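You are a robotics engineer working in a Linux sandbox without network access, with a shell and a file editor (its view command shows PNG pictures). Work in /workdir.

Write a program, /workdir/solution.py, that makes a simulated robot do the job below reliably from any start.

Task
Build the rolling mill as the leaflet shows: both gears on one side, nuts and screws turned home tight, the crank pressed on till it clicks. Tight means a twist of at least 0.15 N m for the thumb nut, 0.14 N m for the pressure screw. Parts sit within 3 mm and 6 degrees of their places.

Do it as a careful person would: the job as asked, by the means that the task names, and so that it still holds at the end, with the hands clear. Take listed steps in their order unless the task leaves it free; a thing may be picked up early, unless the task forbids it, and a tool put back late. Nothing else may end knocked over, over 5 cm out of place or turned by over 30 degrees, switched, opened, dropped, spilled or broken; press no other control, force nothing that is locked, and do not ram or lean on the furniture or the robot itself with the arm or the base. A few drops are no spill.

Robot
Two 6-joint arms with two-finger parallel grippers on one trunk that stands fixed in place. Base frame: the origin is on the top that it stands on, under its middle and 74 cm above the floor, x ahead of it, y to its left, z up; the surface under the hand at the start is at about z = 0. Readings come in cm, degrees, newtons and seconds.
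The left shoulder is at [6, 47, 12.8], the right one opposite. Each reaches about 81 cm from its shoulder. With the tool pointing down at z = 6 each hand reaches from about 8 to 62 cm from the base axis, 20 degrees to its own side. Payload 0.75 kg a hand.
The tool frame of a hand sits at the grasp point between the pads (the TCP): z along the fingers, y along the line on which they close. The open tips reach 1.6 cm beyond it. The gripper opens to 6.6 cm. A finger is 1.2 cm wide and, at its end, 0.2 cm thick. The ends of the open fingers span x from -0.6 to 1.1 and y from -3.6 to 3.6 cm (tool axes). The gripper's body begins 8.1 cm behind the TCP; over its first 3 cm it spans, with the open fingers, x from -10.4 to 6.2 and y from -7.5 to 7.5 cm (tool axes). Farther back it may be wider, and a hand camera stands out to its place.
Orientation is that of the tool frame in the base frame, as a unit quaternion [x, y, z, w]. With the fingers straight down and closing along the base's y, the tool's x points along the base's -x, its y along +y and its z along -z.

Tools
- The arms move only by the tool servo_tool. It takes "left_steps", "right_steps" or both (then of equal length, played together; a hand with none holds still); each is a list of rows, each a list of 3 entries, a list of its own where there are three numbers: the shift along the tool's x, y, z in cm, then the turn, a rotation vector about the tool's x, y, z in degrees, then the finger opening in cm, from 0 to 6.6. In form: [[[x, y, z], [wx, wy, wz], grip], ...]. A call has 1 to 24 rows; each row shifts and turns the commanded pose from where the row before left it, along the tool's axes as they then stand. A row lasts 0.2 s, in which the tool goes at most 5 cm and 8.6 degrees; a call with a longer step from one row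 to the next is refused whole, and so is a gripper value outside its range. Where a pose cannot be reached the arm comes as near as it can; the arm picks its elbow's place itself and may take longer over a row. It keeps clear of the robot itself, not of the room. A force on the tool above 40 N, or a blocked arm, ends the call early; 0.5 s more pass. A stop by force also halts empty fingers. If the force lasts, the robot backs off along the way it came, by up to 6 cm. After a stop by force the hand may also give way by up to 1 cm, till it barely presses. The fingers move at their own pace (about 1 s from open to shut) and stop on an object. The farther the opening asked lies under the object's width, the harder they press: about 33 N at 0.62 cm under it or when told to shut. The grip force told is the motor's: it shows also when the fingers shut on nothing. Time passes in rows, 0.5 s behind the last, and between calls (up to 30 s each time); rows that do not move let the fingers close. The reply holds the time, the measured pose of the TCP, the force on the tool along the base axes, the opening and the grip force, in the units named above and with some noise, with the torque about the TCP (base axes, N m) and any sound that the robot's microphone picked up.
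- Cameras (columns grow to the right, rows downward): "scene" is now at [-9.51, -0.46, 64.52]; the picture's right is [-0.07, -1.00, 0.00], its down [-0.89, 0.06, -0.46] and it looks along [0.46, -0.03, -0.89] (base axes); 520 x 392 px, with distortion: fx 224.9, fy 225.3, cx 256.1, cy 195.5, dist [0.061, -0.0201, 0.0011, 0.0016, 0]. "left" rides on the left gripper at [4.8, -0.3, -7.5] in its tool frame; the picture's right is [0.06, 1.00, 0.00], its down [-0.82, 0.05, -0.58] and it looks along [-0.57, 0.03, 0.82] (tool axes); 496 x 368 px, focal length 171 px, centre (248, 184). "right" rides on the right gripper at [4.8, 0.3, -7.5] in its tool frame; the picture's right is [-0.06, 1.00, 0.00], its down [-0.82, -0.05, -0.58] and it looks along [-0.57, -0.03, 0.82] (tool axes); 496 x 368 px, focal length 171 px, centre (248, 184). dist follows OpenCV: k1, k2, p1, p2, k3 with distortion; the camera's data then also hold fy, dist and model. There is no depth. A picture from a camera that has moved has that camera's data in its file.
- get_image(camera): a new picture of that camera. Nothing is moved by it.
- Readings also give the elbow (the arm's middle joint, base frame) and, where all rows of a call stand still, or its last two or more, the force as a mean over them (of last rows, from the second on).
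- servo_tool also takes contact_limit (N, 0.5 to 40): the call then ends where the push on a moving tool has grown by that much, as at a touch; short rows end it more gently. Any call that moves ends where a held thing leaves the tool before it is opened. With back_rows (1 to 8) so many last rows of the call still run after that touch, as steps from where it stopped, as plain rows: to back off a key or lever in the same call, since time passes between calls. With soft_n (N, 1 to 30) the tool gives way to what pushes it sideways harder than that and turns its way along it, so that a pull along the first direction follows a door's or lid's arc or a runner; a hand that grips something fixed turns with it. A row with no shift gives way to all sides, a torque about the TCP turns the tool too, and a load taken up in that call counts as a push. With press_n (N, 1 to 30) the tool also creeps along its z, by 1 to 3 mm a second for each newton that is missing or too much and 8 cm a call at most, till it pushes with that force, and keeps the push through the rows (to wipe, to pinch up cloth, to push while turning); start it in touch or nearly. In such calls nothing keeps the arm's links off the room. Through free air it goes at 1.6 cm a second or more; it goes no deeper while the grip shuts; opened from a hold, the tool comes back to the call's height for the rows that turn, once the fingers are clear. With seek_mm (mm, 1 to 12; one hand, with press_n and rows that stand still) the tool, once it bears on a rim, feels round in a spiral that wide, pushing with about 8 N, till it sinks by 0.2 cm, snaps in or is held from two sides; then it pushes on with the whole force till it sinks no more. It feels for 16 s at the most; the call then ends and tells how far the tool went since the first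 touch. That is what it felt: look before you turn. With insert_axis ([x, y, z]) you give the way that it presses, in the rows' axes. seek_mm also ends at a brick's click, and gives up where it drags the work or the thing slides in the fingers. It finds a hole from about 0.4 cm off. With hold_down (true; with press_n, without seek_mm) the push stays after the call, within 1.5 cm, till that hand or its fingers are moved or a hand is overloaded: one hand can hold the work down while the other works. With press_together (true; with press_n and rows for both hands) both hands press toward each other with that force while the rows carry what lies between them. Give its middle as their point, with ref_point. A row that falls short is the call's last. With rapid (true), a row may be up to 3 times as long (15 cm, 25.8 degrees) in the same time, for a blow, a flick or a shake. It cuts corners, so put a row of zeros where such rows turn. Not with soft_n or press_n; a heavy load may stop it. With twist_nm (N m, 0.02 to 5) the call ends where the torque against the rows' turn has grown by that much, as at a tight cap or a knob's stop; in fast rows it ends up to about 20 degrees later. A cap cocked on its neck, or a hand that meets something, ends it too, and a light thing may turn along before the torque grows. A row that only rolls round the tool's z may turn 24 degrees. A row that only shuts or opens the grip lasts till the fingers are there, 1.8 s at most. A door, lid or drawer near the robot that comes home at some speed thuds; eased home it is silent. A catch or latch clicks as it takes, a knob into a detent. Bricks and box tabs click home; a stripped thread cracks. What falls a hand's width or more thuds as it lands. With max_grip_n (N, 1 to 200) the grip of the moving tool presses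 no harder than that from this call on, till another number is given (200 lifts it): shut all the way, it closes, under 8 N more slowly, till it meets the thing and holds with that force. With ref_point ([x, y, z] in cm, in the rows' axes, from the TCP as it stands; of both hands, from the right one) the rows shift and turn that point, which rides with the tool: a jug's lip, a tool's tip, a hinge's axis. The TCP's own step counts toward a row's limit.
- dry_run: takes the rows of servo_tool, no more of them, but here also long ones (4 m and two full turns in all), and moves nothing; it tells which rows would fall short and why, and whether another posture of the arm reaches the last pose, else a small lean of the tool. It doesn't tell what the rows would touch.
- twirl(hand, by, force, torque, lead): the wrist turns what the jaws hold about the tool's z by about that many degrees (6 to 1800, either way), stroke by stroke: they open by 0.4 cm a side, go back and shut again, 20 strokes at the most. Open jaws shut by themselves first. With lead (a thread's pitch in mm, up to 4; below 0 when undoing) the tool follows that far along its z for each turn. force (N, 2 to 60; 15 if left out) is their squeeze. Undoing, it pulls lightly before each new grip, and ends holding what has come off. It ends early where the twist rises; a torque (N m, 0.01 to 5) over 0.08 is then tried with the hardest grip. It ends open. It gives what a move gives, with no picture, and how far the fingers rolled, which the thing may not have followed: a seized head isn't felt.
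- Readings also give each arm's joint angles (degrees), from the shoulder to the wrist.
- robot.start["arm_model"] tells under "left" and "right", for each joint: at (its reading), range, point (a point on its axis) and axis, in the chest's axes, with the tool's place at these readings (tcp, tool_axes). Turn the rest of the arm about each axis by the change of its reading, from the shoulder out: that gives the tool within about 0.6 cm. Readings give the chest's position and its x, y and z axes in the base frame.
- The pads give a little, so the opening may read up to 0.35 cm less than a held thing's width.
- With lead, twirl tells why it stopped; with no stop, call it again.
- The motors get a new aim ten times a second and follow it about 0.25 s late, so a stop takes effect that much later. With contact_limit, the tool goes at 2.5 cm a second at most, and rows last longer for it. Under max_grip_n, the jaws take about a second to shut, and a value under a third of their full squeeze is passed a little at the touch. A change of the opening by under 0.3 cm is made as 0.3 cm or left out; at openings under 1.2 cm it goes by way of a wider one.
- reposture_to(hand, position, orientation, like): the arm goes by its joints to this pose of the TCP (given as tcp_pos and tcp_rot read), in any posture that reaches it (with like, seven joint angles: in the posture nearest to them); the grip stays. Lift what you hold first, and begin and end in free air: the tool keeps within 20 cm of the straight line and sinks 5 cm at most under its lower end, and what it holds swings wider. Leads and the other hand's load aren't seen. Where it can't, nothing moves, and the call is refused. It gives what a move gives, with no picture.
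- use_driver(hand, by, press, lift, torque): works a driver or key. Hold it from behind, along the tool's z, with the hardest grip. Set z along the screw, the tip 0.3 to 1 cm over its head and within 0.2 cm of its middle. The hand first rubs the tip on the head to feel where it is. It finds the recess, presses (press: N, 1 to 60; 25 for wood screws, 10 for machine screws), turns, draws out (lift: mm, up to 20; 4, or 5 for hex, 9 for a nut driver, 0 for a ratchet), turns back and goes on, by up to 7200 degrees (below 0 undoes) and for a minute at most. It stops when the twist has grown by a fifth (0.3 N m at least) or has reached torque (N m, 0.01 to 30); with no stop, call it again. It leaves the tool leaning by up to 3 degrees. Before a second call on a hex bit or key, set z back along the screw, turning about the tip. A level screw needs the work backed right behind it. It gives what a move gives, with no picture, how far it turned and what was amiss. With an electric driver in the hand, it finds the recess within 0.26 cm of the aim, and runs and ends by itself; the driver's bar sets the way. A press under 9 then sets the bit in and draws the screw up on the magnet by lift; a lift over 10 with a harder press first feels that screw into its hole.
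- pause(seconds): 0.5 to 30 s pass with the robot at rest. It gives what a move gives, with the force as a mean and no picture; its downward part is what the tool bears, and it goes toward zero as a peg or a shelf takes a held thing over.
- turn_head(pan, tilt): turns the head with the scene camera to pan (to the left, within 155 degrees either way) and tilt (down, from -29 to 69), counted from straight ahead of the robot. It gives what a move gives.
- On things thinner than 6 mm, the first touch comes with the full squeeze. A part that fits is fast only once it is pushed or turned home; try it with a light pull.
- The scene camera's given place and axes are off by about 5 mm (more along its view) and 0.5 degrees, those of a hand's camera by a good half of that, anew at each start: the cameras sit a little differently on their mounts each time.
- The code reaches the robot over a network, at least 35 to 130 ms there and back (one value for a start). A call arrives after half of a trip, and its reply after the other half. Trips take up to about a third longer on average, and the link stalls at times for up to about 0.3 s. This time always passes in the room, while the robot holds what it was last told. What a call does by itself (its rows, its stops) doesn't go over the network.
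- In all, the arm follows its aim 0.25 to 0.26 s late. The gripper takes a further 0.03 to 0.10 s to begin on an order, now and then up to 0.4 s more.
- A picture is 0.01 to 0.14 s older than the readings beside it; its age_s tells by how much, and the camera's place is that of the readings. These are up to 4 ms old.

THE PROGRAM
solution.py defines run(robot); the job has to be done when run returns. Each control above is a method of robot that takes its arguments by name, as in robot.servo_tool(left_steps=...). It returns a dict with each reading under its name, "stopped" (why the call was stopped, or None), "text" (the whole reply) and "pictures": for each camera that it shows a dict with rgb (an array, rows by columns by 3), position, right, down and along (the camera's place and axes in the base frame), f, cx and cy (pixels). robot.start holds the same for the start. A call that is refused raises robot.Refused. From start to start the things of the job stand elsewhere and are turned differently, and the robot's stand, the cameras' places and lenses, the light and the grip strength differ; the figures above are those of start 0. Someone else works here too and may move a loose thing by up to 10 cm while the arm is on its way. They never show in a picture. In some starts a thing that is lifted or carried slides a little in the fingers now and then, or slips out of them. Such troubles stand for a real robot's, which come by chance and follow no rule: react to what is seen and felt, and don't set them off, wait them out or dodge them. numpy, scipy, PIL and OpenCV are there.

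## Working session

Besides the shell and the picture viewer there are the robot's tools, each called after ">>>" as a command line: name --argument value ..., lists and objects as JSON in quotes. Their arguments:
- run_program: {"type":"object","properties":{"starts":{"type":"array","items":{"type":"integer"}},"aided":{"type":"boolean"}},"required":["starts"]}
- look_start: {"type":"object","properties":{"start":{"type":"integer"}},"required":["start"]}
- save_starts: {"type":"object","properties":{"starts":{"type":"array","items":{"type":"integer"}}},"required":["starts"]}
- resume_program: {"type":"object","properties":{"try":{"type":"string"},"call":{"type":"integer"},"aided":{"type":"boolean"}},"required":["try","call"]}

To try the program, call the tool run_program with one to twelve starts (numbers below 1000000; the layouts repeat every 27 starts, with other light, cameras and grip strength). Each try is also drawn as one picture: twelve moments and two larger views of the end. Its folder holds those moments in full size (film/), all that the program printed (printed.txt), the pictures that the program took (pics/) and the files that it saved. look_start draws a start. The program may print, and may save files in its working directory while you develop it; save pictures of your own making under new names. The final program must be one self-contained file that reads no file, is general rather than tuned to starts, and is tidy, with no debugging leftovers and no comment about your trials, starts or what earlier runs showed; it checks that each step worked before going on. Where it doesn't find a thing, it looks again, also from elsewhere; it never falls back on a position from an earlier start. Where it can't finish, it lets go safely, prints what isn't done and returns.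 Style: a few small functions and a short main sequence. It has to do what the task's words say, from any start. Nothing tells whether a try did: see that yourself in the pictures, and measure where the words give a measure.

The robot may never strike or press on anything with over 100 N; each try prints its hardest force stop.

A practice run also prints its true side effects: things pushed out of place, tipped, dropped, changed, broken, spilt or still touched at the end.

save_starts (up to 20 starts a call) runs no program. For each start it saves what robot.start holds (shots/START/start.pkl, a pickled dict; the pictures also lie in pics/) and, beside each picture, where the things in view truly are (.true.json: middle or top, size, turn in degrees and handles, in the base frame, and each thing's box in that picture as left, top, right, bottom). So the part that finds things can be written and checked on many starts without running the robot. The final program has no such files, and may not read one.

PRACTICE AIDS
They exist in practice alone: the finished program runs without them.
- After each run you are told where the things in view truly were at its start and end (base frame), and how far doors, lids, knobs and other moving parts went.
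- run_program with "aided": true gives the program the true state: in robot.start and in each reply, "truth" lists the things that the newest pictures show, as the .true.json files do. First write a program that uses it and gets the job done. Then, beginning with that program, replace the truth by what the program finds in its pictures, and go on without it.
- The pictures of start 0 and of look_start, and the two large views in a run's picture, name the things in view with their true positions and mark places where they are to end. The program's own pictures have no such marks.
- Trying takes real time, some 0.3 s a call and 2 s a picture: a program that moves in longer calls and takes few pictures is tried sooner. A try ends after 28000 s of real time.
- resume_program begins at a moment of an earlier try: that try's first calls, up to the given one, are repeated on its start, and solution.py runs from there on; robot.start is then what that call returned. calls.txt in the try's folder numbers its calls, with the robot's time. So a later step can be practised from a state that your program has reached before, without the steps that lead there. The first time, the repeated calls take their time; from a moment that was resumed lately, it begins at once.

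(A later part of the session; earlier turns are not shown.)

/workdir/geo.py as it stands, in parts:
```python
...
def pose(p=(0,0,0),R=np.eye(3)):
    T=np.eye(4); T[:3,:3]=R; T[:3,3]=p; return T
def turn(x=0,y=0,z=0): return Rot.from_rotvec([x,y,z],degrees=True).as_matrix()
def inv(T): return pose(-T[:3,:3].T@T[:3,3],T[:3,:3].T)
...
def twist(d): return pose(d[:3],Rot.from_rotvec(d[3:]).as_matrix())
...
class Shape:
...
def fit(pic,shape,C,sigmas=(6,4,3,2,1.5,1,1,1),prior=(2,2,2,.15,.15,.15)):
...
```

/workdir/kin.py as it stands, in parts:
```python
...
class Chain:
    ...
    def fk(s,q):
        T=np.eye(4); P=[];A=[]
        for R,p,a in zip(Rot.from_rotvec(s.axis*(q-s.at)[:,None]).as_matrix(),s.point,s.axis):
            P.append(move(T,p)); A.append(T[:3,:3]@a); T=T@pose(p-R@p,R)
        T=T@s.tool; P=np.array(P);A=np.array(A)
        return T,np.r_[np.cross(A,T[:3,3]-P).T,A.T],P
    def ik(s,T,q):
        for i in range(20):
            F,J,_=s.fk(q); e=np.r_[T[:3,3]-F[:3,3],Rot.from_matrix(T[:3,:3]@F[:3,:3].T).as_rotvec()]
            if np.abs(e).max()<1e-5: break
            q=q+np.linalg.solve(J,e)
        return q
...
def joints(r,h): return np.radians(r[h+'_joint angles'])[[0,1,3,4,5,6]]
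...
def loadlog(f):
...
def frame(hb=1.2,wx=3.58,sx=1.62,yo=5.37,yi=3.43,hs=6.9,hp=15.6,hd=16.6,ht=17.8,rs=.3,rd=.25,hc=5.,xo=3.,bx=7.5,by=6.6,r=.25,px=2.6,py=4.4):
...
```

```bash
cd /workdir
cat > t9.py <<'E'
from kin import *; import pickle,sys
np.set_printoptions(suppress=True,linewidth=200,precision=2)
sh=Shape(frame(),.25); F=pose([17.5,2,0]); out={}
for run in ('007_start2','007_start5'):
    st,L=loadlog('runs/%s/log.pkl'%run)
    for h in ('right','left'):
        ch=Chain(st,h); N=pose([4.76,.28,-7.52],turn(-26.86,-28.5,90.24)) if h=='right' else pose([4.76,-.28,-7.57],turn(-28.08,-26.44,83.63)); dq=np.zeros(6); D=[]
        for n,l in enumerate([l for l in L if l['cam']==h]):
            p=l['p']; R=p.read@inv(N); qr=ch.ik(R,joints(l['r'],h)); C0=inv(ch.fk(qr+dq)[0]@l['M'])@F
            best=(None,0)
            for k in range(14):
                r=fit(p,sh,twist(np.random.randn(6)*[.3,.3,.3,.02,.02,.02]*(k>0))@C0,(8,6,5,4,3,2,2,1.5,1,1))
                if r[1]>best[1]: best=r
                if best[1]>.62: break
            C,q,_=best; T=F@inv(C)@inv(l['M']); qt=ch.ik(T,qr)
            if q>.5 and abs(np.sin(qr[4]))>.7: dq=qt-qr
            D.append((qr,T,q,l['M'],R))
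            if run=='007_start2' and n%2==0: print(n,round(q,2),T[:3,3]-R[:3,3],Rot.from_matrix(T[:3,:3]@R[:3,:3].T).as_rotvec(degrees=True),np.degrees(qr).round(0),np.degrees(qt-qr))
        out[run,h]=(ch,D)
pickle.dump(out,open('v/cal.pkl','wb'))
E
time python3 t9.py
```

```text
0 0.77 [ 0.07  0.87 -0.02] [-0.25 -4.86  1.47] [ 76.  15.  71.  -2.  95. -37.] [ 2.36  1.11 -1.32 -4.79 -0.6   0.62]
2 0.77 [-0.07  0.88 -0.26] [-0.11 -4.82  1.01] [ 76.  24.  58.   1. 104.  34.] [ 2.32  1.23 -1.46 -4.7  -0.67  0.69]
4 0.81 [ 0.01  0.74 -0.39] [-0.7  -4.74  0.93] [67. 23. 59.  8. 97. 50.] [ 2.28  0.75 -0.72 -4.74 -1.21  0.57]
6 0.76 [-0.18  0.92  0.  ] [ 0.55 -4.52  1.25] [ 84.  22.  60.  -6.  95. 101.] [ 2.16  1.19 -1.44 -4.5  -0.65  0.42]
8 0.79 [-0.07  0.87 -0.33] [ 0.04 -4.8   0.75] [ 78.  21.  60.   5. 105.  -4.] [ 2.33  1.21 -1.46 -4.66 -0.74  0.87]
10 0.78 [-0.27  0.95 -0.14] [ 0.12 -4.29 -0.07] [ 81.  41.  25.  -5. 107.   6.] [  2.04   5.63 -10.17  -4.89   3.79  -0.47]
12 0.65 [-0.08  0.98  0.1 ] [-0.44 -4.42  0.93] [75. 26. 53. -6. 97. 97.] [ 2.14  1.82 -2.71 -4.52  0.31  0.25]
14 0.88 [0.34 0.67 0.11] [-1.05 -4.85  1.44] [ 69.  -6.  93.   0.  95. -14.] [ 2.83  0.93 -1.1  -4.9  -0.44  1.15]
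16 0.86 [ 0.23  0.55 -0.06] [-0.97 -4.26  3.64] [ 65.  -5. 122.  -1.  62. -27.] [ 2.83  0.56 -0.32 -4.9  -0.96  1.53]
18 0.88 [0.39 0.35 0.12] [-1.81 -4.43  3.33] [ 55. -22. 134.  -0.  61. -46.] [ 3.43  0.28 -0.22 -5.41 -0.9   2.21]
20 0.87 [ 0.26  0.43 -0.12] [-1.16 -4.62  3.29] [ 62. -10. 123.   4.  61. -33.] [ 2.9   0.42 -0.2  -5.24 -1.27  1.63]
22 0.76 [ 0.28  0.64 -0.05] [-0.1  -4.39  3.51] [ 79. -11. 125.   1.  66.  10.] [ 2.73  0.88 -0.73 -4.78 -0.75  1.14]
24 0.87 [0.43 0.64 0.14] [-0.89 -4.51  3.37] [ 67. -17. 127.  -8.  68. -16.] [ 3.06  0.63 -0.32 -4.94 -0.88  1.6 ]
26 0.86 [ 0.4   0.32 -0.18] [-1.71 -4.49  2.73] [ 54.  -9. 115.   1.  80. -44.] [ 2.94  0.25  0.08 -4.73 -1.42  1.57]
28 0.89 [ 0.44  0.06 -0.1 ] [-2.08 -4.37  3.15] [ 53. -18. 131.   9.  70. -40.] [ 3.3   0.22 -0.39 -5.03 -0.86  2.06]
30 0.82 [0.05 0.74 0.09] [-0.4  -4.86  2.73] [ 76.  -4. 110.  -2.  65.  -6.] [ 2.81  0.84 -0.85 -5.3  -0.51  1.6 ]
32 0.76 [-0.37  0.82  0.19] [-0.43 -4.75  3.31] [ 78. -11. 121.  -2.  42.  -3.] [ 2.85  0.98 -1.02 -5.99 -0.31  1.83]
34 0.73 [-1.07  0.83  0.21] [ 0.25 -4.51  3.98] [ 77. -17. 136.  -2.  13.  -2.] [  2.86   0.75  -0.38 -10.37  -1.34   6.14]
36 0.88 [0.19 0.88 0.08] [-0.39 -4.79  0.9 ] [ 77.   1.  79.  -3. 108.  -3.] [ 2.65  1.31 -1.5  -4.73 -0.33  0.93]
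0 0.86 [ 0.67  0.   -0.14] [ 1.97 -1.65 -1.03] [75. 10. 78.  0. 92. 33.] [ 0.12  1.38 -1.62 -2.1   1.72 -0.99]
2 0.85 [ 0.59  0.04 -0.14] [ 1.99 -1.63 -1.  ] [72.  9. 78. -4. 86. 51.] [ 0.2   1.2  -1.35 -2.06  1.46 -1.05]
4 0.81 [ 0.49  0.02 -0.09] [ 1.53 -1.73 -0.36] [ 83.  35.  35.  -6. 116.  21.] [ 0.2   1.81 -2.79 -2.28  2.19 -1.21]
6 0.76 [ 0.57  0.02 -0.05] [ 1.56 -1.9  -0.56] [ 84.  28.  49.  -8. 104.  27.] [ 0.16  1.34 -1.89 -2.21  1.78 -1.15]
8 0.78 [ 0.63  0.06 -0.24] [ 1.63 -1.78 -0.97] [78. 22. 61.  4. 99. 15.] [ 0.12  1.19 -1.44 -2.12  1.54 -1.05]
10 0.86 [ 0.6   0.09 -0.33] [ 1.81 -1.54 -1.24] [71. 15. 72.  9. 96. 38.] [ 0.17  1.25 -1.34 -2.09  1.45 -0.98]
12 0.76 [ 0.46  0.08 -0.24] [ 1.84 -1.85 -0.75] [ 71.  31.  46.   6. 100. -42.] [ 0.39  1.51 -2.28 -2.33  1.99 -0.76]
14 0.9 [0.62 0.08 0.06] [ 2.44 -1.41 -1.11] [ 66.  -3.  90.  -0.  94. -24.] [ 0.33  1.44 -1.72 -2.3   1.92 -0.96]
16 0.9 [ 0.61  0.27 -0.06] [ 2.28 -1.44 -1.93] [ 63. -14. 121.  -4.  65. -43.] [ 0.1   0.91 -0.73 -2.23  1.09 -1.27]
18 0.88 [ 0.55  0.35 -0.14] [ 2.09 -1.11 -1.94] [ 57.  -8. 116.   2.  79. -46.] [ 0.3   0.86 -0.53 -2.32  0.82 -0.91]
20 0.8 [ 0.46  0.31 -0.13] [ 2.17 -0.94 -1.98] [ 55.   0. 116.  -2.  63. -53.] [ 0.25  0.86 -0.7  -2.21  1.07 -0.8 ]
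22 0.83 [ 0.52  0.34 -0.46] [ 1.39 -1.63 -2.37] [ 71.  -6. 123.  12.  60. -12.] [ 0.06  0.75 -0.1  -2.17  0.35 -1.3 ]
24 0.86 [ 0.67  0.19 -0.18] [ 1.61 -1.78 -1.93] [ 75.  -9. 124.  -8.  66.  -2.] [ 0.13  0.76 -0.18 -2.38  0.38 -0.84]
26 0.82 [ 0.67  0.31 -0.36] [ 1.27 -1.89 -2.  ] [ 74.  -7. 118.  -2.  69.  -6.] [ 0.06  0.46  0.31 -2.34 -0.12 -1.09]
28 0.85 [ 0.59  0.38 -0.36] [ 1.58 -1.52 -2.14] [ 66. -11. 121.   9.  73. -19.] [ 0.09  0.72 -0.15 -2.24  0.45 -1.24]
30 0.81 [ 0.57  0.19 -0.05] [ 2.27 -1.53 -1.75] [ 70.  -4. 110.  -3.  63. -18.] [ 0.07  0.97 -1.12 -2.01  1.71 -1.29]
32 0.82 [ 0.23  0.19 -0.29] [ 2.45 -1.42 -2.15] [ 66. -15. 129.  14.  37. -33.] [ 0.15  0.94 -1.07 -2.36  1.92 -0.72]
34 0.68 [-0.21 -0.13 -0.21] [ 2.31 -1.21 -2.43] [ 64. -25. 145.  51.  17. -67.] [ 0.33  0.82 -1.37 -6.04  2.    3.35]
36 0.89 [0.6  0.1  0.06] [ 2.38 -1.48 -0.99] [ 66.  -5.  87.  -0.  97. -24.] [ 0.37  1.33 -1.59 -2.35  1.8  -0.97]Traceback (most recent call last):
  File "/workdir/t9.py", line 15, in <module>
    C,q,_=best; T=F@inv(C)@inv(l['M']); qt=ch.ik(T,qr)
    ^^^^^
ValueError: not enough values to unpack (expected 3, got 2)

real	0m8.693s
user	0m8.095s
sys	0m0.618s
```

```bash
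cd /workdir && ls -la && cat geo.py
```

```text
total 128
drwxr-xr-x  7 agent agent  4096 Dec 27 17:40 .
drwxr-xr-x 22 root  root   4096 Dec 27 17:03 ..
-rw-r--r--  1 agent agent  1018 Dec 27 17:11 e1.py
-rw-r--r--  1 agent agent  1117 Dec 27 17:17 e2.py
-rw-r--r--  1 agent agent  1796 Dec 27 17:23 e3.py
-rw-r--r--  1 agent agent  1608 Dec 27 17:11 explib.py
-rw-r--r--  1 agent agent 10189 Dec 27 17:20 geo.py
-rw-r--r--  1 agent agent  3296 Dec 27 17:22 kin.py
-rw-r--r--  1 agent agent   778 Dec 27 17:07 mont.py
drwxr-xr-x  2 agent agent  4096 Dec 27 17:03 pics
drwxr-xr-x  8 agent agent  4096 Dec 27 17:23 runs
drwxr-xr-x 42 agent agent  4096 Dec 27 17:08 shots
-rw-r--r--  1 agent agent 16882 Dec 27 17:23 solution.py
drwxr-xr-x  3 agent agent  4096 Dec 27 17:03 start0
-rw-r--r--  1 agent agent  1156 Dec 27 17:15 t1.py
-rw-r--r--  1 agent agent   922 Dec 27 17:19 t2.py
-rw-r--r--  1 agent agent   802 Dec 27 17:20 t3.py
-rw-r--r--  1 agent agent  1961 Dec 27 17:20 t4.py
-rw-r--r--  1 agent agent  1067 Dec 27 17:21 t4b.py
-rw-r--r--  1 agent agent  1339 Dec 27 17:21 t5.py
-rw-r--r--  1 agent agent  1605 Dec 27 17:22 t6.py
-rw-r--r--  1 agent agent   832 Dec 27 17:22 t7.py
-rw-r--r--  1 agent agent   665 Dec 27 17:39 t8.py
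-rw-r--r--  1 agent agent  1242 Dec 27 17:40 t9.py
drwxr-xr-x  2 agent agent  4096 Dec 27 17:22 v
import numpy as np, cv2
from scipy.spatial import ConvexHull
from scipy.spatial.transform import Rotation as Rot
def unit(v): 
    v=np.asarray(v,float); return v/np.maximum(np.linalg.norm(v,axis=-1,keepdims=True),1e-12)
def pose(p=(0,0,0),R=np.eye(3)):
    T=np.eye(4); T[:3,:3]=R; T[:3,3]=p; return T
def turn(x=0,y=0,z=0): return Rot.from_rotvec([x,y,z],degrees=True).as_matrix()
def inv(T): return pose(-T[:3,:3].T@T[:3,3],T[:3,:3].T)
def move(T,P): return np.asarray(P,float)@T[:3,:3].T+T[:3,3]
def twist(d): return pose(d[:3],Rot.from_rotvec(d[3:]).as_matrix())
def untwist(T): return np.r_[T[:3,3],Rot.from_matrix(T[:3,:3]).as_rotvec()]
def show(T): 
    d=untwist(T); return np.r_[d[:3],np.degrees(d[3:])].round(2)
def box(x,y,z): return np.array([[a,b,c] for a in x for b in y for c in z],float)
def prism(poly,span,axis):
    return np.array([np.insert(np.array(p,float),axis,s) for s in span for p in poly])
def rod(r,span,axis=2,at=(0,0),n=20):
    a=np.arange(n)*2*np.pi/n; k=2/(1+np.cos(np.pi/n))
    r=np.broadcast_to(r,len(span))
    return np.vstack([prism(np.c_[np.cos(a),np.sin(a)]*ri*k+at,[s],axis) for ri,s in zip(r,span)])
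class Shape:
    def __init__(s,solids,step=0.2):
        s.solids=solids; s.V=np.vstack(solids); rows=[]; s.planes=[]; off=0; idx=[]
        for V in solids:
            h=ConvexHull(V); eq=h.equations; s.planes.append(np.unique(eq.round(5),axis=0))
            for f,(tri,nb) in enumerate(zip(h.simplices,h.neighbors)):
                for k,g in enumerate(nb):
                    if g>f and eq[f,:3]@eq[g,:3]<0.9999:
                        i,j=np.delete(tri,k); a,b=V[i],V[j]; n=max(1,round(np.linalg.norm(b-a)/step))
                        for t in (np.arange(n)+.5)/n:
                            rows.append([a+t*(b-a),unit(b-a),eq[f,:3],eq[g,:3]]); idx.append((i+off,j+off,t))
            off+=len(V)
        p,t,n1,n2=np.array(rows).transpose(1,0,2)
        c=(n1*n2).sum(1)[:,None]; d1,d2=unit(c*n1-n2),unit(c*n2-n1); e=0.02
        c1,c2=s.inside(p+e*d1+e/4*n1),s.inside(p+e*d2+e/4*n2)
        keep=(~c1&~c2)|(~c1&c2&s.inside(p-e*d1+e/4*n1))|(c1&~c2&s.inside(p-e*d2+e/4*n2))
        s.p,s.t,s.n1,s.n2=p[keep],t[keep],n1[keep],n2[keep]; s.sharp=(c[keep,0]<0.8); s.idx=np.array(idx)[keep]
        s.concave=(c1|c2)[keep]
    def inside(s,P,margin=0):
        return np.any([(P@q[:,:3].T+q[:,3]).max(1)<margin for q in s.planes],0)
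    def blocks(s,eye,P,margin=-0.015,reach=1.0):
        hit=np.zeros(len(P),bool); D=P-eye
        for q in s.planes:
            a=-(q[:,:3]@eye+q[:,3]-margin); b=D@q[:,:3].T
            t=a/np.where(np.abs(b)<1e-9,1e-9,b)
            lo=np.where(b<0,t,0).max(1); hi=np.where(b>=0,t,reach).min(1)
            hit|=np.maximum(lo,0)<np.minimum(hi,reach)
        return hit
    def seen(s,eye):
        v=unit(eye-s.p); a,b=(s.n1*v).sum(1),(s.n2*v).sum(1)
        k=np.flatnonzero((a*b<0)|(s.sharp&(np.maximum(a,b)>0)))
        return k[~s.blocks(eye,s.p[k])]
class Pic:
    def __init__(s,d):
        s.rgb=d['rgb']; s.d=d
        R=np.c_[d['right'],d['down'],d['along']]; s.read=pose(d['position'],Rot.from_matrix(R).as_matrix()); s.T=s.read
        s.f=np.array([d['f'],d.get('fy',d['f'])]); s.c=np.array([d['cx'],d['cy']])-.5; s.dist=np.array(d.get('dist',np.zeros(5)),float)
        s.img=cv2.GaussianBlur(s.rgb.astype(np.float32),(0,0),0.6); s.free=np.ones(s.rgb.shape[:2],np.uint8)
    def project(s,Pc):
        u=Pc[...,:2]/np.maximum(Pc[...,2:],0.1)
        if s.dist.any():
            k1,k2,p1,p2,k3=s.dist; x,y=u[...,0],u[...,1]; r=x*x+y*y; g=1+r*(k1+r*(k2+r*k3))
            u=np.stack([x*g+2*p1*x*y+p2*(r+2*x*x),y*g+p1*(r+2*y*y)+2*p2*x*y],-1)
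        return u*s.f+s.c
    def px(s,P): return s.project(move(inv(s.T),P))
    def ray(s,uv):
        K=np.array([[s.f[0],0,s.c[0]],[0,s.f[1],s.c[1]],[0,0,1]])
        u=cv2.undistortPoints(np.array(uv,float).reshape(-1,1,2),K,s.dist)[:,0]
        return unit(np.c_[u,np.ones(len(u))])@s.T[:3,:3].T
    def on_plane(s,uv,z):
        r=s.ray(uv); return s.T[:3,3]+r*((z-s.T[2,3])/r[:,2])[:,None]
def sample(img,uv):
    uv=np.asarray(uv,np.float32); m=uv.reshape(len(uv),-1,2)
    out=cv2.remap(img,m,None,cv2.INTER_LINEAR,borderMode=cv2.BORDER_CONSTANT)
    return out.reshape(uv.shape[:-1]+img.shape[2:])
def outline(pic,shape,C):
    """C: shape->camera"""
    k=shape.seen(inv(C)[:3,3]); Pc=move(C,shape.p[k]); uv=pic.project(Pc)
    t=pic.project(Pc+0.05*shape.t[k]@C[:3,:3].T)-uv
    L=np.linalg.norm(t,axis=1); n=unit(t)@[[0,1],[-1,0]]
    o=pic.project(Pc+0.05*(shape.n1+shape.n2)[k]@C[:3,:3].T)-uv
    n*=np.where((n*o).sum(1)<0,-1,1)[:,None]
    ok=(Pc[:,2]>1)&(L>0.05*pic.f[0]/np.maximum(Pc[:,2],1)*0.2)&(sample(pic.free,uv[:,None])[:,0]>0)
    return k[ok],uv[ok],n[ok]
def edges(pic,uv,n,sigma):
    r=max(2.5*sigma,2); d=np.arange(-r-1,r+1.01,0.5); t=n@[[0,1],[-1,0]]
    pts=uv[:,None]+d[None,:,None]*n[:,None]
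    prof=sum(sample(pic.img,pts+a*t[:,None]) for a in (-1,0,1))/3
    g=np.linalg.norm(prof[:,2:]-prof[:,:-2],axis=2); d=d[1:-1]
    g*=sample(pic.free,pts[:,1:-1])>0
    peak=(g[:,1:-1]>=g[:,2:])&(g[:,1:-1]>g[:,:-2]); s=g[:,1:-1]**2/(g[:,1:-1]**2+6**2)
    sc=peak*s*np.exp(-d[1:-1]**2/(2*(1.3*sigma)**2)); j=sc.argmax(1); i=np.arange(len(j))
    a,b,c=g[i,j],g[i,j+1],g[i,j+2]
    return d[j+1]+0.25*(a-c)/np.minimum(a-2*b+c,-1e-6),s[i,j]*(sc[i,j]>0)
def jac(pic,Pc,n):
    z=Pc[:,2:]; a=n*pic.f/z
    return np.c_[a,-(a*Pc[:,:2]).sum(1,keepdims=True)/z]
def fit(pic,shape,C,sigmas=(6,4,3,2,1.5,1,1,1),prior=(2,2,2,.15,.15,.15)):
    C0=C; W=np.diag(1/np.array(prior)**2)
    for sg in sigmas:
        k,uv,n=outline(pic,shape,C)
        if len(k)<10: return C,0,0
        d,w=edges(pic,uv,n,sg); P=shape.p[k]; G=jac(pic,move(C,P),n)@C[:3,:3]; J=np.c_[G,np.cross(P,G)]
        e=untwist(inv(C0)@C); x=np.zeros(6)
        for it in range(4):
            r=d-J@x; ww=w/(1+(r/(0.4*sg))**2)/sg**2
            x=np.linalg.solve(J.T@(J*ww[:,None])+W,J.T@(ww*d)-W@e)
        C=C@twist(x)
    return C,float(np.mean(w*(np.abs(r)<0.7))),len(k)
def draw(pic,items,scale=3,crop=None,gamma=0.7):
    im=(255*(pic.rgb[:,:,::-1]/255.)**gamma).astype(np.uint8); im=cv2.resize(im,None,fx=scale,fy=scale,interpolation=cv2.INTER_CUBIC); U=[]
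    for i,(shape,C) in enumerate(items):
        k,uv,n=outline(pic,shape,C); U.append(uv)
        for u in uv: cv2.circle(im,tuple(np.round(((u+.5)*scale-.5)*16).astype(int)),10,[(0,0,255),(0,255,0),(255,0,255),(255,255,0)][i%4],-1,cv2.LINE_AA,4)
    if crop is True:
        U=np.vstack(U); lo,hi=(U.min(0),U.max(0)) if len(U) else (np.zeros(2),np.ones(2)*50)
        crop=np.r_[lo-8,hi+8].clip(0)
    if crop is not None:
        c=(np.array(crop)*scale).astype(int); im=im[c[1]:c[3],c[0]:c[2]]
    return cv2.rotate(im,cv2.ROTATE_180) if not pic.dist.any() else im
def tile(ims,out,cols=4,size=400):
    R=[]
    for im in ims:
        s=size/max(im.shape[:2]); x=cv2.resize(im,None,fx=s,fy=s,interpolation=cv2.INTER_AREA); t=np.zeros((size,size,3),np.uint8); t[:x.shape[0],:x.shape[1]]=x[:size,:size]; R.append(t)
    while len(R)%cols: R.append(np.zeros((size,size,3),np.uint8))
    cv2.imwrite(out,np.vstack([np.hstack(R[i:i+cols]) for i in range(0,len(R),cols)]))
def bundle(maker,par,views,fixed=(),iters=8,step=0.2,sig=None,prior=0.3):
    """views: list of [pic,C]; jointly refine dims and poses"""
    names=[k for k in par if k not in fixed]; par=dict(par); p0=np.array([par[k] for k in names])
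    for it in range(iters):
        sh=Shape(maker(**par),step); sg=(sig or [3,2,2,1.5,1,1,1,1,1,1,1,1])[it]
        dV=[(np.vstack(maker(**{**par,k:par[k]+1e-3}))-sh.V)/1e-3 for k in names]
        rows=[]; N=len(names)+6*len(views)
        for vi,(pic,C) in enumerate(views):
            k,uv,n=outline(pic,sh,C); d,w=edges(pic,uv,n,sg); P=sh.p[k]; G=jac(pic,move(C,P),n)@C[:3,:3]
            J=np.zeros((len(k),N)); J[:,len(names)+6*vi:][:,:6]=np.c_[G,np.cross(P,G)]
            i,j,t=sh.idx[k].T; i=i.astype(int); j=j.astype(int)
            for m,D in enumerate(dV): J[:,m]=(G*(D[i]*(1-t[:,None])+D[j]*t[:,None])).sum(1)
            rows.append((J,d,w))
        J,d,w=[np.concatenate(a) for a in zip(*rows)]; x=np.zeros(N)
        W=np.diag(np.r_[np.ones(len(names))/prior**2,np.tile([1,1,1,300,300,300],len(views))]); e=np.zeros(N); e[:len(names)]=np.array([par[k] for k in names])-p0
        for _ in range(4):
            r=d-J@x; ww=w/(1+(r/(0.4*sg))**2)/sg**2; H=J.T@(J*ww[:,None])+W; x=np.linalg.solve(H,J.T@(ww*d)-W@e)
        for m,k in enumerate(names): par[k]+=x[m]
        for vi,v in enumerate(views): v[1]=v[1]@twist(x[len(names)+6*vi:][:6])
    sd=np.sqrt(np.diag(np.linalg.inv(H)))
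    print({k:'%.3f±%.3f'%(par[k],sd[m]) for m,k in enumerate(names)},'inl',np.mean(w*(np.abs(r)<.7)).round(2))
    return par
def refine(fn,par,fixed=(),sig=(4,3,2,2,1.5,1,1,1),step=0.2,prior={},quiet=False):
    """fn(**par)-> list of (pic,solids,C)"""
    names=[k for k in par if k not in fixed]; par=dict(par); p0=np.array([par[k] for k in names],float); W=np.diag([1/prior.get(k,.3)**2 for k in names])
    cam=lambda v:[move(C,np.vstack(S)) for _,S,C in v]
    for sg in sig:
        views=fn(**par); V0=cam(views); dV=[[(a-b)/1e-3 for a,b in zip(cam(fn(**{**par,k:par[k]+1e-3})),V0)] for k in names]; rows=[]; cache={}
        for vi,(pic,S,C) in enumerate(views):
            if id(S) not in cache: cache[id(S)]=Shape(S,step)
            sh=cache[id(S)]; k,uv,n=outline(pic,sh,C)
            if len(k)<3: continue
            d,w=edges(pic,uv,n,sg); G=jac(pic,move(C,sh.p[k]),n); i,j,t=sh.idx[k].T; i=i.astype(int); j=j.astype(int); t=t[:,None]
            rows.append((np.array([(G*(D[vi][i]*(1-t)+D[vi][j]*t)).sum(1) for D in dV]).T,d,w))
        J,d,w=[np.concatenate(a) for a in zip(*rows)]; x=np.zeros(len(names)); e=np.array([par[k] for k in names])-p0
        for _ in range(4):
            r=d-J@x; ww=w/(1+(r/(0.4*sg))**2)/sg**2; H=J.T@(J*ww[:,None])+W; x=np.linalg.solve(H,J.T@(ww*d)-W@e)
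        for m,k in enumerate(names): par[k]+=x[m]
    sd=np.sqrt(np.diag(np.linalg.inv(H)))
    if not quiet: print(' '.join('%s=%.3f(%.0f)'%(k,par[k],sd[m]*1000) for m,k in enumerate(names) if not k.startswith('_')),'inl',np.mean(w*(np.abs(r)<.7)).round(2))
    return par
```

```bash
cd /workdir && cat kin.py explib.py t9.py e3.py; ls runs runs/007_start2 v | head -100
```

```text
from geo import *
class Chain:
    def __init__(s,start,side):
        m=start['arm_model'][side]; use=[0,1,3,4,5,6]
        chest=pose(start['chest position'],np.array(start['chest axes']).T)
        s.at=np.radians(m['at'])[use]; s.point=move(chest,m['point'])[use]; s.axis=unit(np.array(m['axis'])[use]@chest[:3,:3].T)
        s.tool=chest@pose(m['tcp'],Rot.from_matrix(np.array(m['tool_axes']).T).as_matrix()); s.range=np.radians(m['range'])[use]
    def fk(s,q):
        T=np.eye(4); P=[];A=[]
        for R,p,a in zip(Rot.from_rotvec(s.axis*(q-s.at)[:,None]).as_matrix(),s.point,s.axis):
            P.append(move(T,p)); A.append(T[:3,:3]@a); T=T@pose(p-R@p,R)
        T=T@s.tool; P=np.array(P);A=np.array(A)
        return T,np.r_[np.cross(A,T[:3,3]-P).T,A.T],P
    def ik(s,T,q):
        for i in range(20):
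            F,J,_=s.fk(q); e=np.r_[T[:3,3]-F[:3,3],Rot.from_matrix(T[:3,:3]@F[:3,:3].T).as_rotvec()]
            if np.abs(e).max()<1e-5: break
            q=q+np.linalg.solve(J,e)
        return q
def tcp(r,h): return pose(r[h+'_tcp_pos'],Rot.from_quat(r[h+'_tcp_rot']).as_matrix())
def joints(r,h): return np.radians(r[h+'_joint angles'])[[0,1,3,4,5,6]]
WEDGE=np.array([[x,y,z] for z,xs,ys in ((1.63,(-.15,.88),(0,.06)),(-2.53,(-1.52,1.67),(.38,2.06))) for x in xs for y in ys])
def fingers(opening):
    one=[WEDGE,np.vstack([rod(1,[.38,6],1,(.9,-3.8),12),box([-1.9],[.38,6],[-3.5]),box([-1.9,1.9],[.3,6],[-7])])]
    return [(s+[0,opening/2,0])*[1,k,1] for k in (1,-1) for s in one]
def tips(opening):
    sh=Shape([(WEDGE+[0,opening/2,0])*[1,k,1] for k in (1,-1)],.1)
    k=(sh.p[:,2]>-2.2)&~((sh.p[:,0]>.9)&(np.abs(sh.p[:,1])<opening/2+.39)&(sh.p[:,2]<.9))
    for a in('p','t','n1','n2','sharp','idx'): setattr(sh,a,getattr(sh,a)[k])
    return sh
def silhouette(pic,solids,C):
    m=np.zeros(pic.rgb.shape[:2],np.uint8)
    for s in solids:
        P=move(C,s)
        if P[:,2].max()>0.3: cv2.fillConvexPoly(m,cv2.convexHull(np.round(pic.project(P).clip(-3000,3000)*8).astype(np.int32)),1,shift=3)
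    return m
def mask_fingers(p,M,opening):
    m=silhouette(p,fingers(opening),inv(M)); m[310:]=1
    p.free=cv2.erode(1-m,np.ones((5,5),np.uint8),borderValue=0)
TIPS=tips(6.6)
def mount(p,M):
    return inv(fit(p,TIPS,inv(M),(10,8,8,6,6,4,3,2,1.5,1,1),(.3,.3,.3,.004,.004,.004))[0])
def loadlog(f):
    import pickle
    L=pickle.load(open(f,'rb')); st=L[0] if 'arm_model' in L[0] else None; L=[l for l in L if 'pic' in l]; M={}
    for l in L:
        p=l['p']=Pic(l['pic']); c=l['cam']
        if c=='scene': continue
        if c not in M: M[c]=mount(p,inv(tcp(l['r'],c))@p.read)
        l['M']=M[c]; mask_fingers(p,M[c],l['r'][c+'_opening'])
    return st,L
def plate(bx,by,hb,r):
    return np.vstack([box([-bx+e,bx-e],[-by+e,by-e],[z]) for z,e in ((0,r),(.29*r,.29*r),(r,0),(hb-r,0),(hb-.29*r,.29*r),(hb,r))])
def frame(hb=1.2,wx=3.58,sx=1.62,yo=5.37,yi=3.43,hs=6.9,hp=15.6,hd=16.6,ht=17.8,rs=.3,rd=.25,hc=5.,xo=3.,bx=7.5,by=6.6,r=.25,px=2.6,py=4.4):
    S=[plate(bx,by,hb,r),box([-xo,xo],[-yi,yi],[hb,hc])]
    for b in (-1,1):
        S.append(box([-wx,wx],[b*yi,b*yo],[hb,hs]))
        for a in (-1,1):
            S.append(box([a*sx,a*wx],[b*yi,b*yo],[hs,hp]))
            S.append(rod(rs if a!=b else rd,[hp,ht if a!=b else hd],2,(a*px,b*py),10))
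    return S
import numpy as np, time, os, pickle
from scipy.spatial.transform import Rotation as Rot
def pose(r,h):
    return np.array(r[h+'_tcp_pos'],float), Rot.from_quat(r[h+'_tcp_rot']).as_matrix()
DOWN=np.diag([-1.,1,-1])
def ori(yaw=0,pitch=0,roll=0):
    return Rot.from_euler('ZYX',[yaw,-pitch,roll],degrees=True).as_matrix()@DOWN
class A:
    def __init__(s,robot):
        s.robot=robot; s.r=robot.start; s.cmd={h:pose(s.r,h) for h in('left','right')}; s.log=[]; s.g={'left':6.6,'right':6.6}
    def go(s,h,p,R,g=None,step=3,quiet=False,**kw):
        if g is None: g=s.g[h]
        s.g[h]=g
        p0,R0=s.cmd[h]; p=np.array(p,float)
        rv=Rot.from_matrix(R0.T@R).as_rotvec()
        n=int(max(1,np.ceil(np.linalg.norm(p-p0)/step),np.ceil(np.degrees(np.linalg.norm(rv))/8)))
        rows=[]
        for i in range(n):
            Ri=R0@Rot.from_rotvec(rv*i/n).as_matrix()
            rows.append([list(Ri.T@(p-p0)/n),list(np.degrees(rv)/n),g])
        for i in range(0,n,24):
            s.r=s.robot.servo_tool(**{h+'_steps':rows[i:i+24]},**kw)
            if s.r['stopped']: print('STOP',s.r['stopped']); break
        s.cmd[h]=(p,R)
        p1,R1=pose(s.r,h)
        if not quiet: print(h,p,'err',np.round(p1-p,2),np.round(Rot.from_matrix(R1@R.T).as_rotvec(degrees=True),2),s.r[h+'_joint angles'],s.r[h+'_force'],s.r[h+'_opening'])
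    def pic(s,c,tag=''):
        r=s.robot.get_image(camera=c)
        s.log.append(dict(cam=c,tag=tag,pic=r['pictures'][c],r={k:v for k,v in s.r.items() if k!='pictures'},truth=r.get('truth'),cmd=dict(s.cmd)))
    def save(s): pickle.dump(s.log,open('log.pkl','wb'))
from kin import *; import pickle,sys
np.set_printoptions(suppress=True,linewidth=200,precision=2)
sh=Shape(frame(),.25); F=pose([17.5,2,0]); out={}
for run in ('007_start2','007_start5'):
    st,L=loadlog('runs/%s/log.pkl'%run)
    for h in ('right','left'):
        ch=Chain(st,h); N=pose([4.76,.28,-7.52],turn(-26.86,-28.5,90.24)) if h=='right' else pose([4.76,-.28,-7.57],turn(-28.08,-26.44,83.63)); dq=np.zeros(6); D=[]
        for n,l in enumerate([l for l in L if l['cam']==h]):
            p=l['p']; R=p.read@inv(N); qr=ch.ik(R,joints(l['r'],h)); C0=inv(ch.fk(qr+dq)[0]@l['M'])@F
            best=(None,0)
            for k in range(14):
                r=fit(p,sh,twist(np.random.randn(6)*[.3,.3,.3,.02,.02,.02]*(k>0))@C0,(8,6,5,4,3,2,2,1.5,1,1))
                if r[1]>best[1]: best=r
                if best[1]>.62: break
            C,q,_=best; T=F@inv(C)@inv(l['M']); qt=ch.ik(T,qr)
            if q>.5 and abs(np.sin(qr[4]))>.7: dq=qt-qr
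            D.append((qr,T,q,l['M'],R))
            if run=='007_start2' and n%2==0: print(n,round(q,2),T[:3,3]-R[:3,3],Rot.from_matrix(T[:3,:3]@R[:3,:3].T).as_rotvec(degrees=True),np.degrees(qr).round(0),np.degrees(qt-qr))
        out[run,h]=(ch,D)
pickle.dump(out,open('v/cal.pkl','wb'))
def run(robot):
    a=A(robot); a.log.append({k:v for k,v in robot.start.items() if k!='pictures'})
    a.go('left',[32,42,30],ori(0,0))
    a.go('right',[30,-35,28],ori(0,0))
    rng=np.random.default_rng(1)
    for h,s in (('right',-1),('left',1)):
        P=[]
        for i in range(14): P.append(([rng.uniform(13,22),2+s*rng.uniform(-5,8),rng.uniform(22,25)],(-s*rng.uniform(-20,120),rng.uniform(-8,12),rng.uniform(-8,8))))
        P.append(([20,s*16,25],(-s*90,0,0)))
        for i in range(14):
            x=rng.uniform(12,26); y=s*rng.uniform(16,30 if s<0 else 24); yaw=np.degrees(np.arctan2(2-y,17.5-x))+rng.uniform(-8,8)
            P.append(([x,y,rng.uniform(9,16)],(yaw,rng.uniform(-5,15) if s<0 else rng.uniform(-5,5),rng.uniform(-10,10))))
        P.append(([18,s*18,16],(-s*90,0,0)))
        for i in range(6): P.append(([rng.uniform(16,20),2+s*rng.uniform(10,13),rng.uniform(12,16)],(-s*90,10+i*10,rng.uniform(-10,10))))
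        P.append(([20,s*16,27],(-s*90,0,0)))
        for p,o in P:
            a.go(h,p,ori(*o),quiet=True); a.r=robot.pause(seconds=.5); a.pic(h,'cal')
            if np.linalg.norm(np.array(a.r[h+'_tcp_pos'])-p)>1.5: print(p,o,a.r[h+'_tcp_pos'],a.r['stopped'])
        a.go(h,[30,s*35,28],ori(0,0))
    if robot.start['left_tcp_pos'][1]<10:
        h='right'; ch=Chain(robot.start,h); J=[]
        for p in ([17.5,2,23],[14,-24,12]):
            a.go(h,p,ori(0,0)); C=mk(*a.cmd[h]); q=ch.ik(C,joints(a.r,h))
            for j in range(6):
                for s in [1]*10+[-1]*20+[1]*10:
                    q=q.copy(); q[j]+=np.radians(s*(.25 if j in(1,2) else .12)); T=ch.fk(q)[0]
                    a.go(h,T[:3,3],T[:3,:3],quiet=True); J.append((j,q,{k:v for k,v in a.r.items() if k!='pictures'}))
        pickle.dump(J,open('J.pkl','wb'))
    a.save()
runs:
003_start1
004_start0
005_start27
006_start2
007_start2
007_start5

runs/007_start2:
J.pkl
calls.txt
film
film.png
log.pkl
pics
printed.txt
solution.py

v:
a.png
b.png
c.png
fpar.pkl
frame.pkl
frame2.pkl
```

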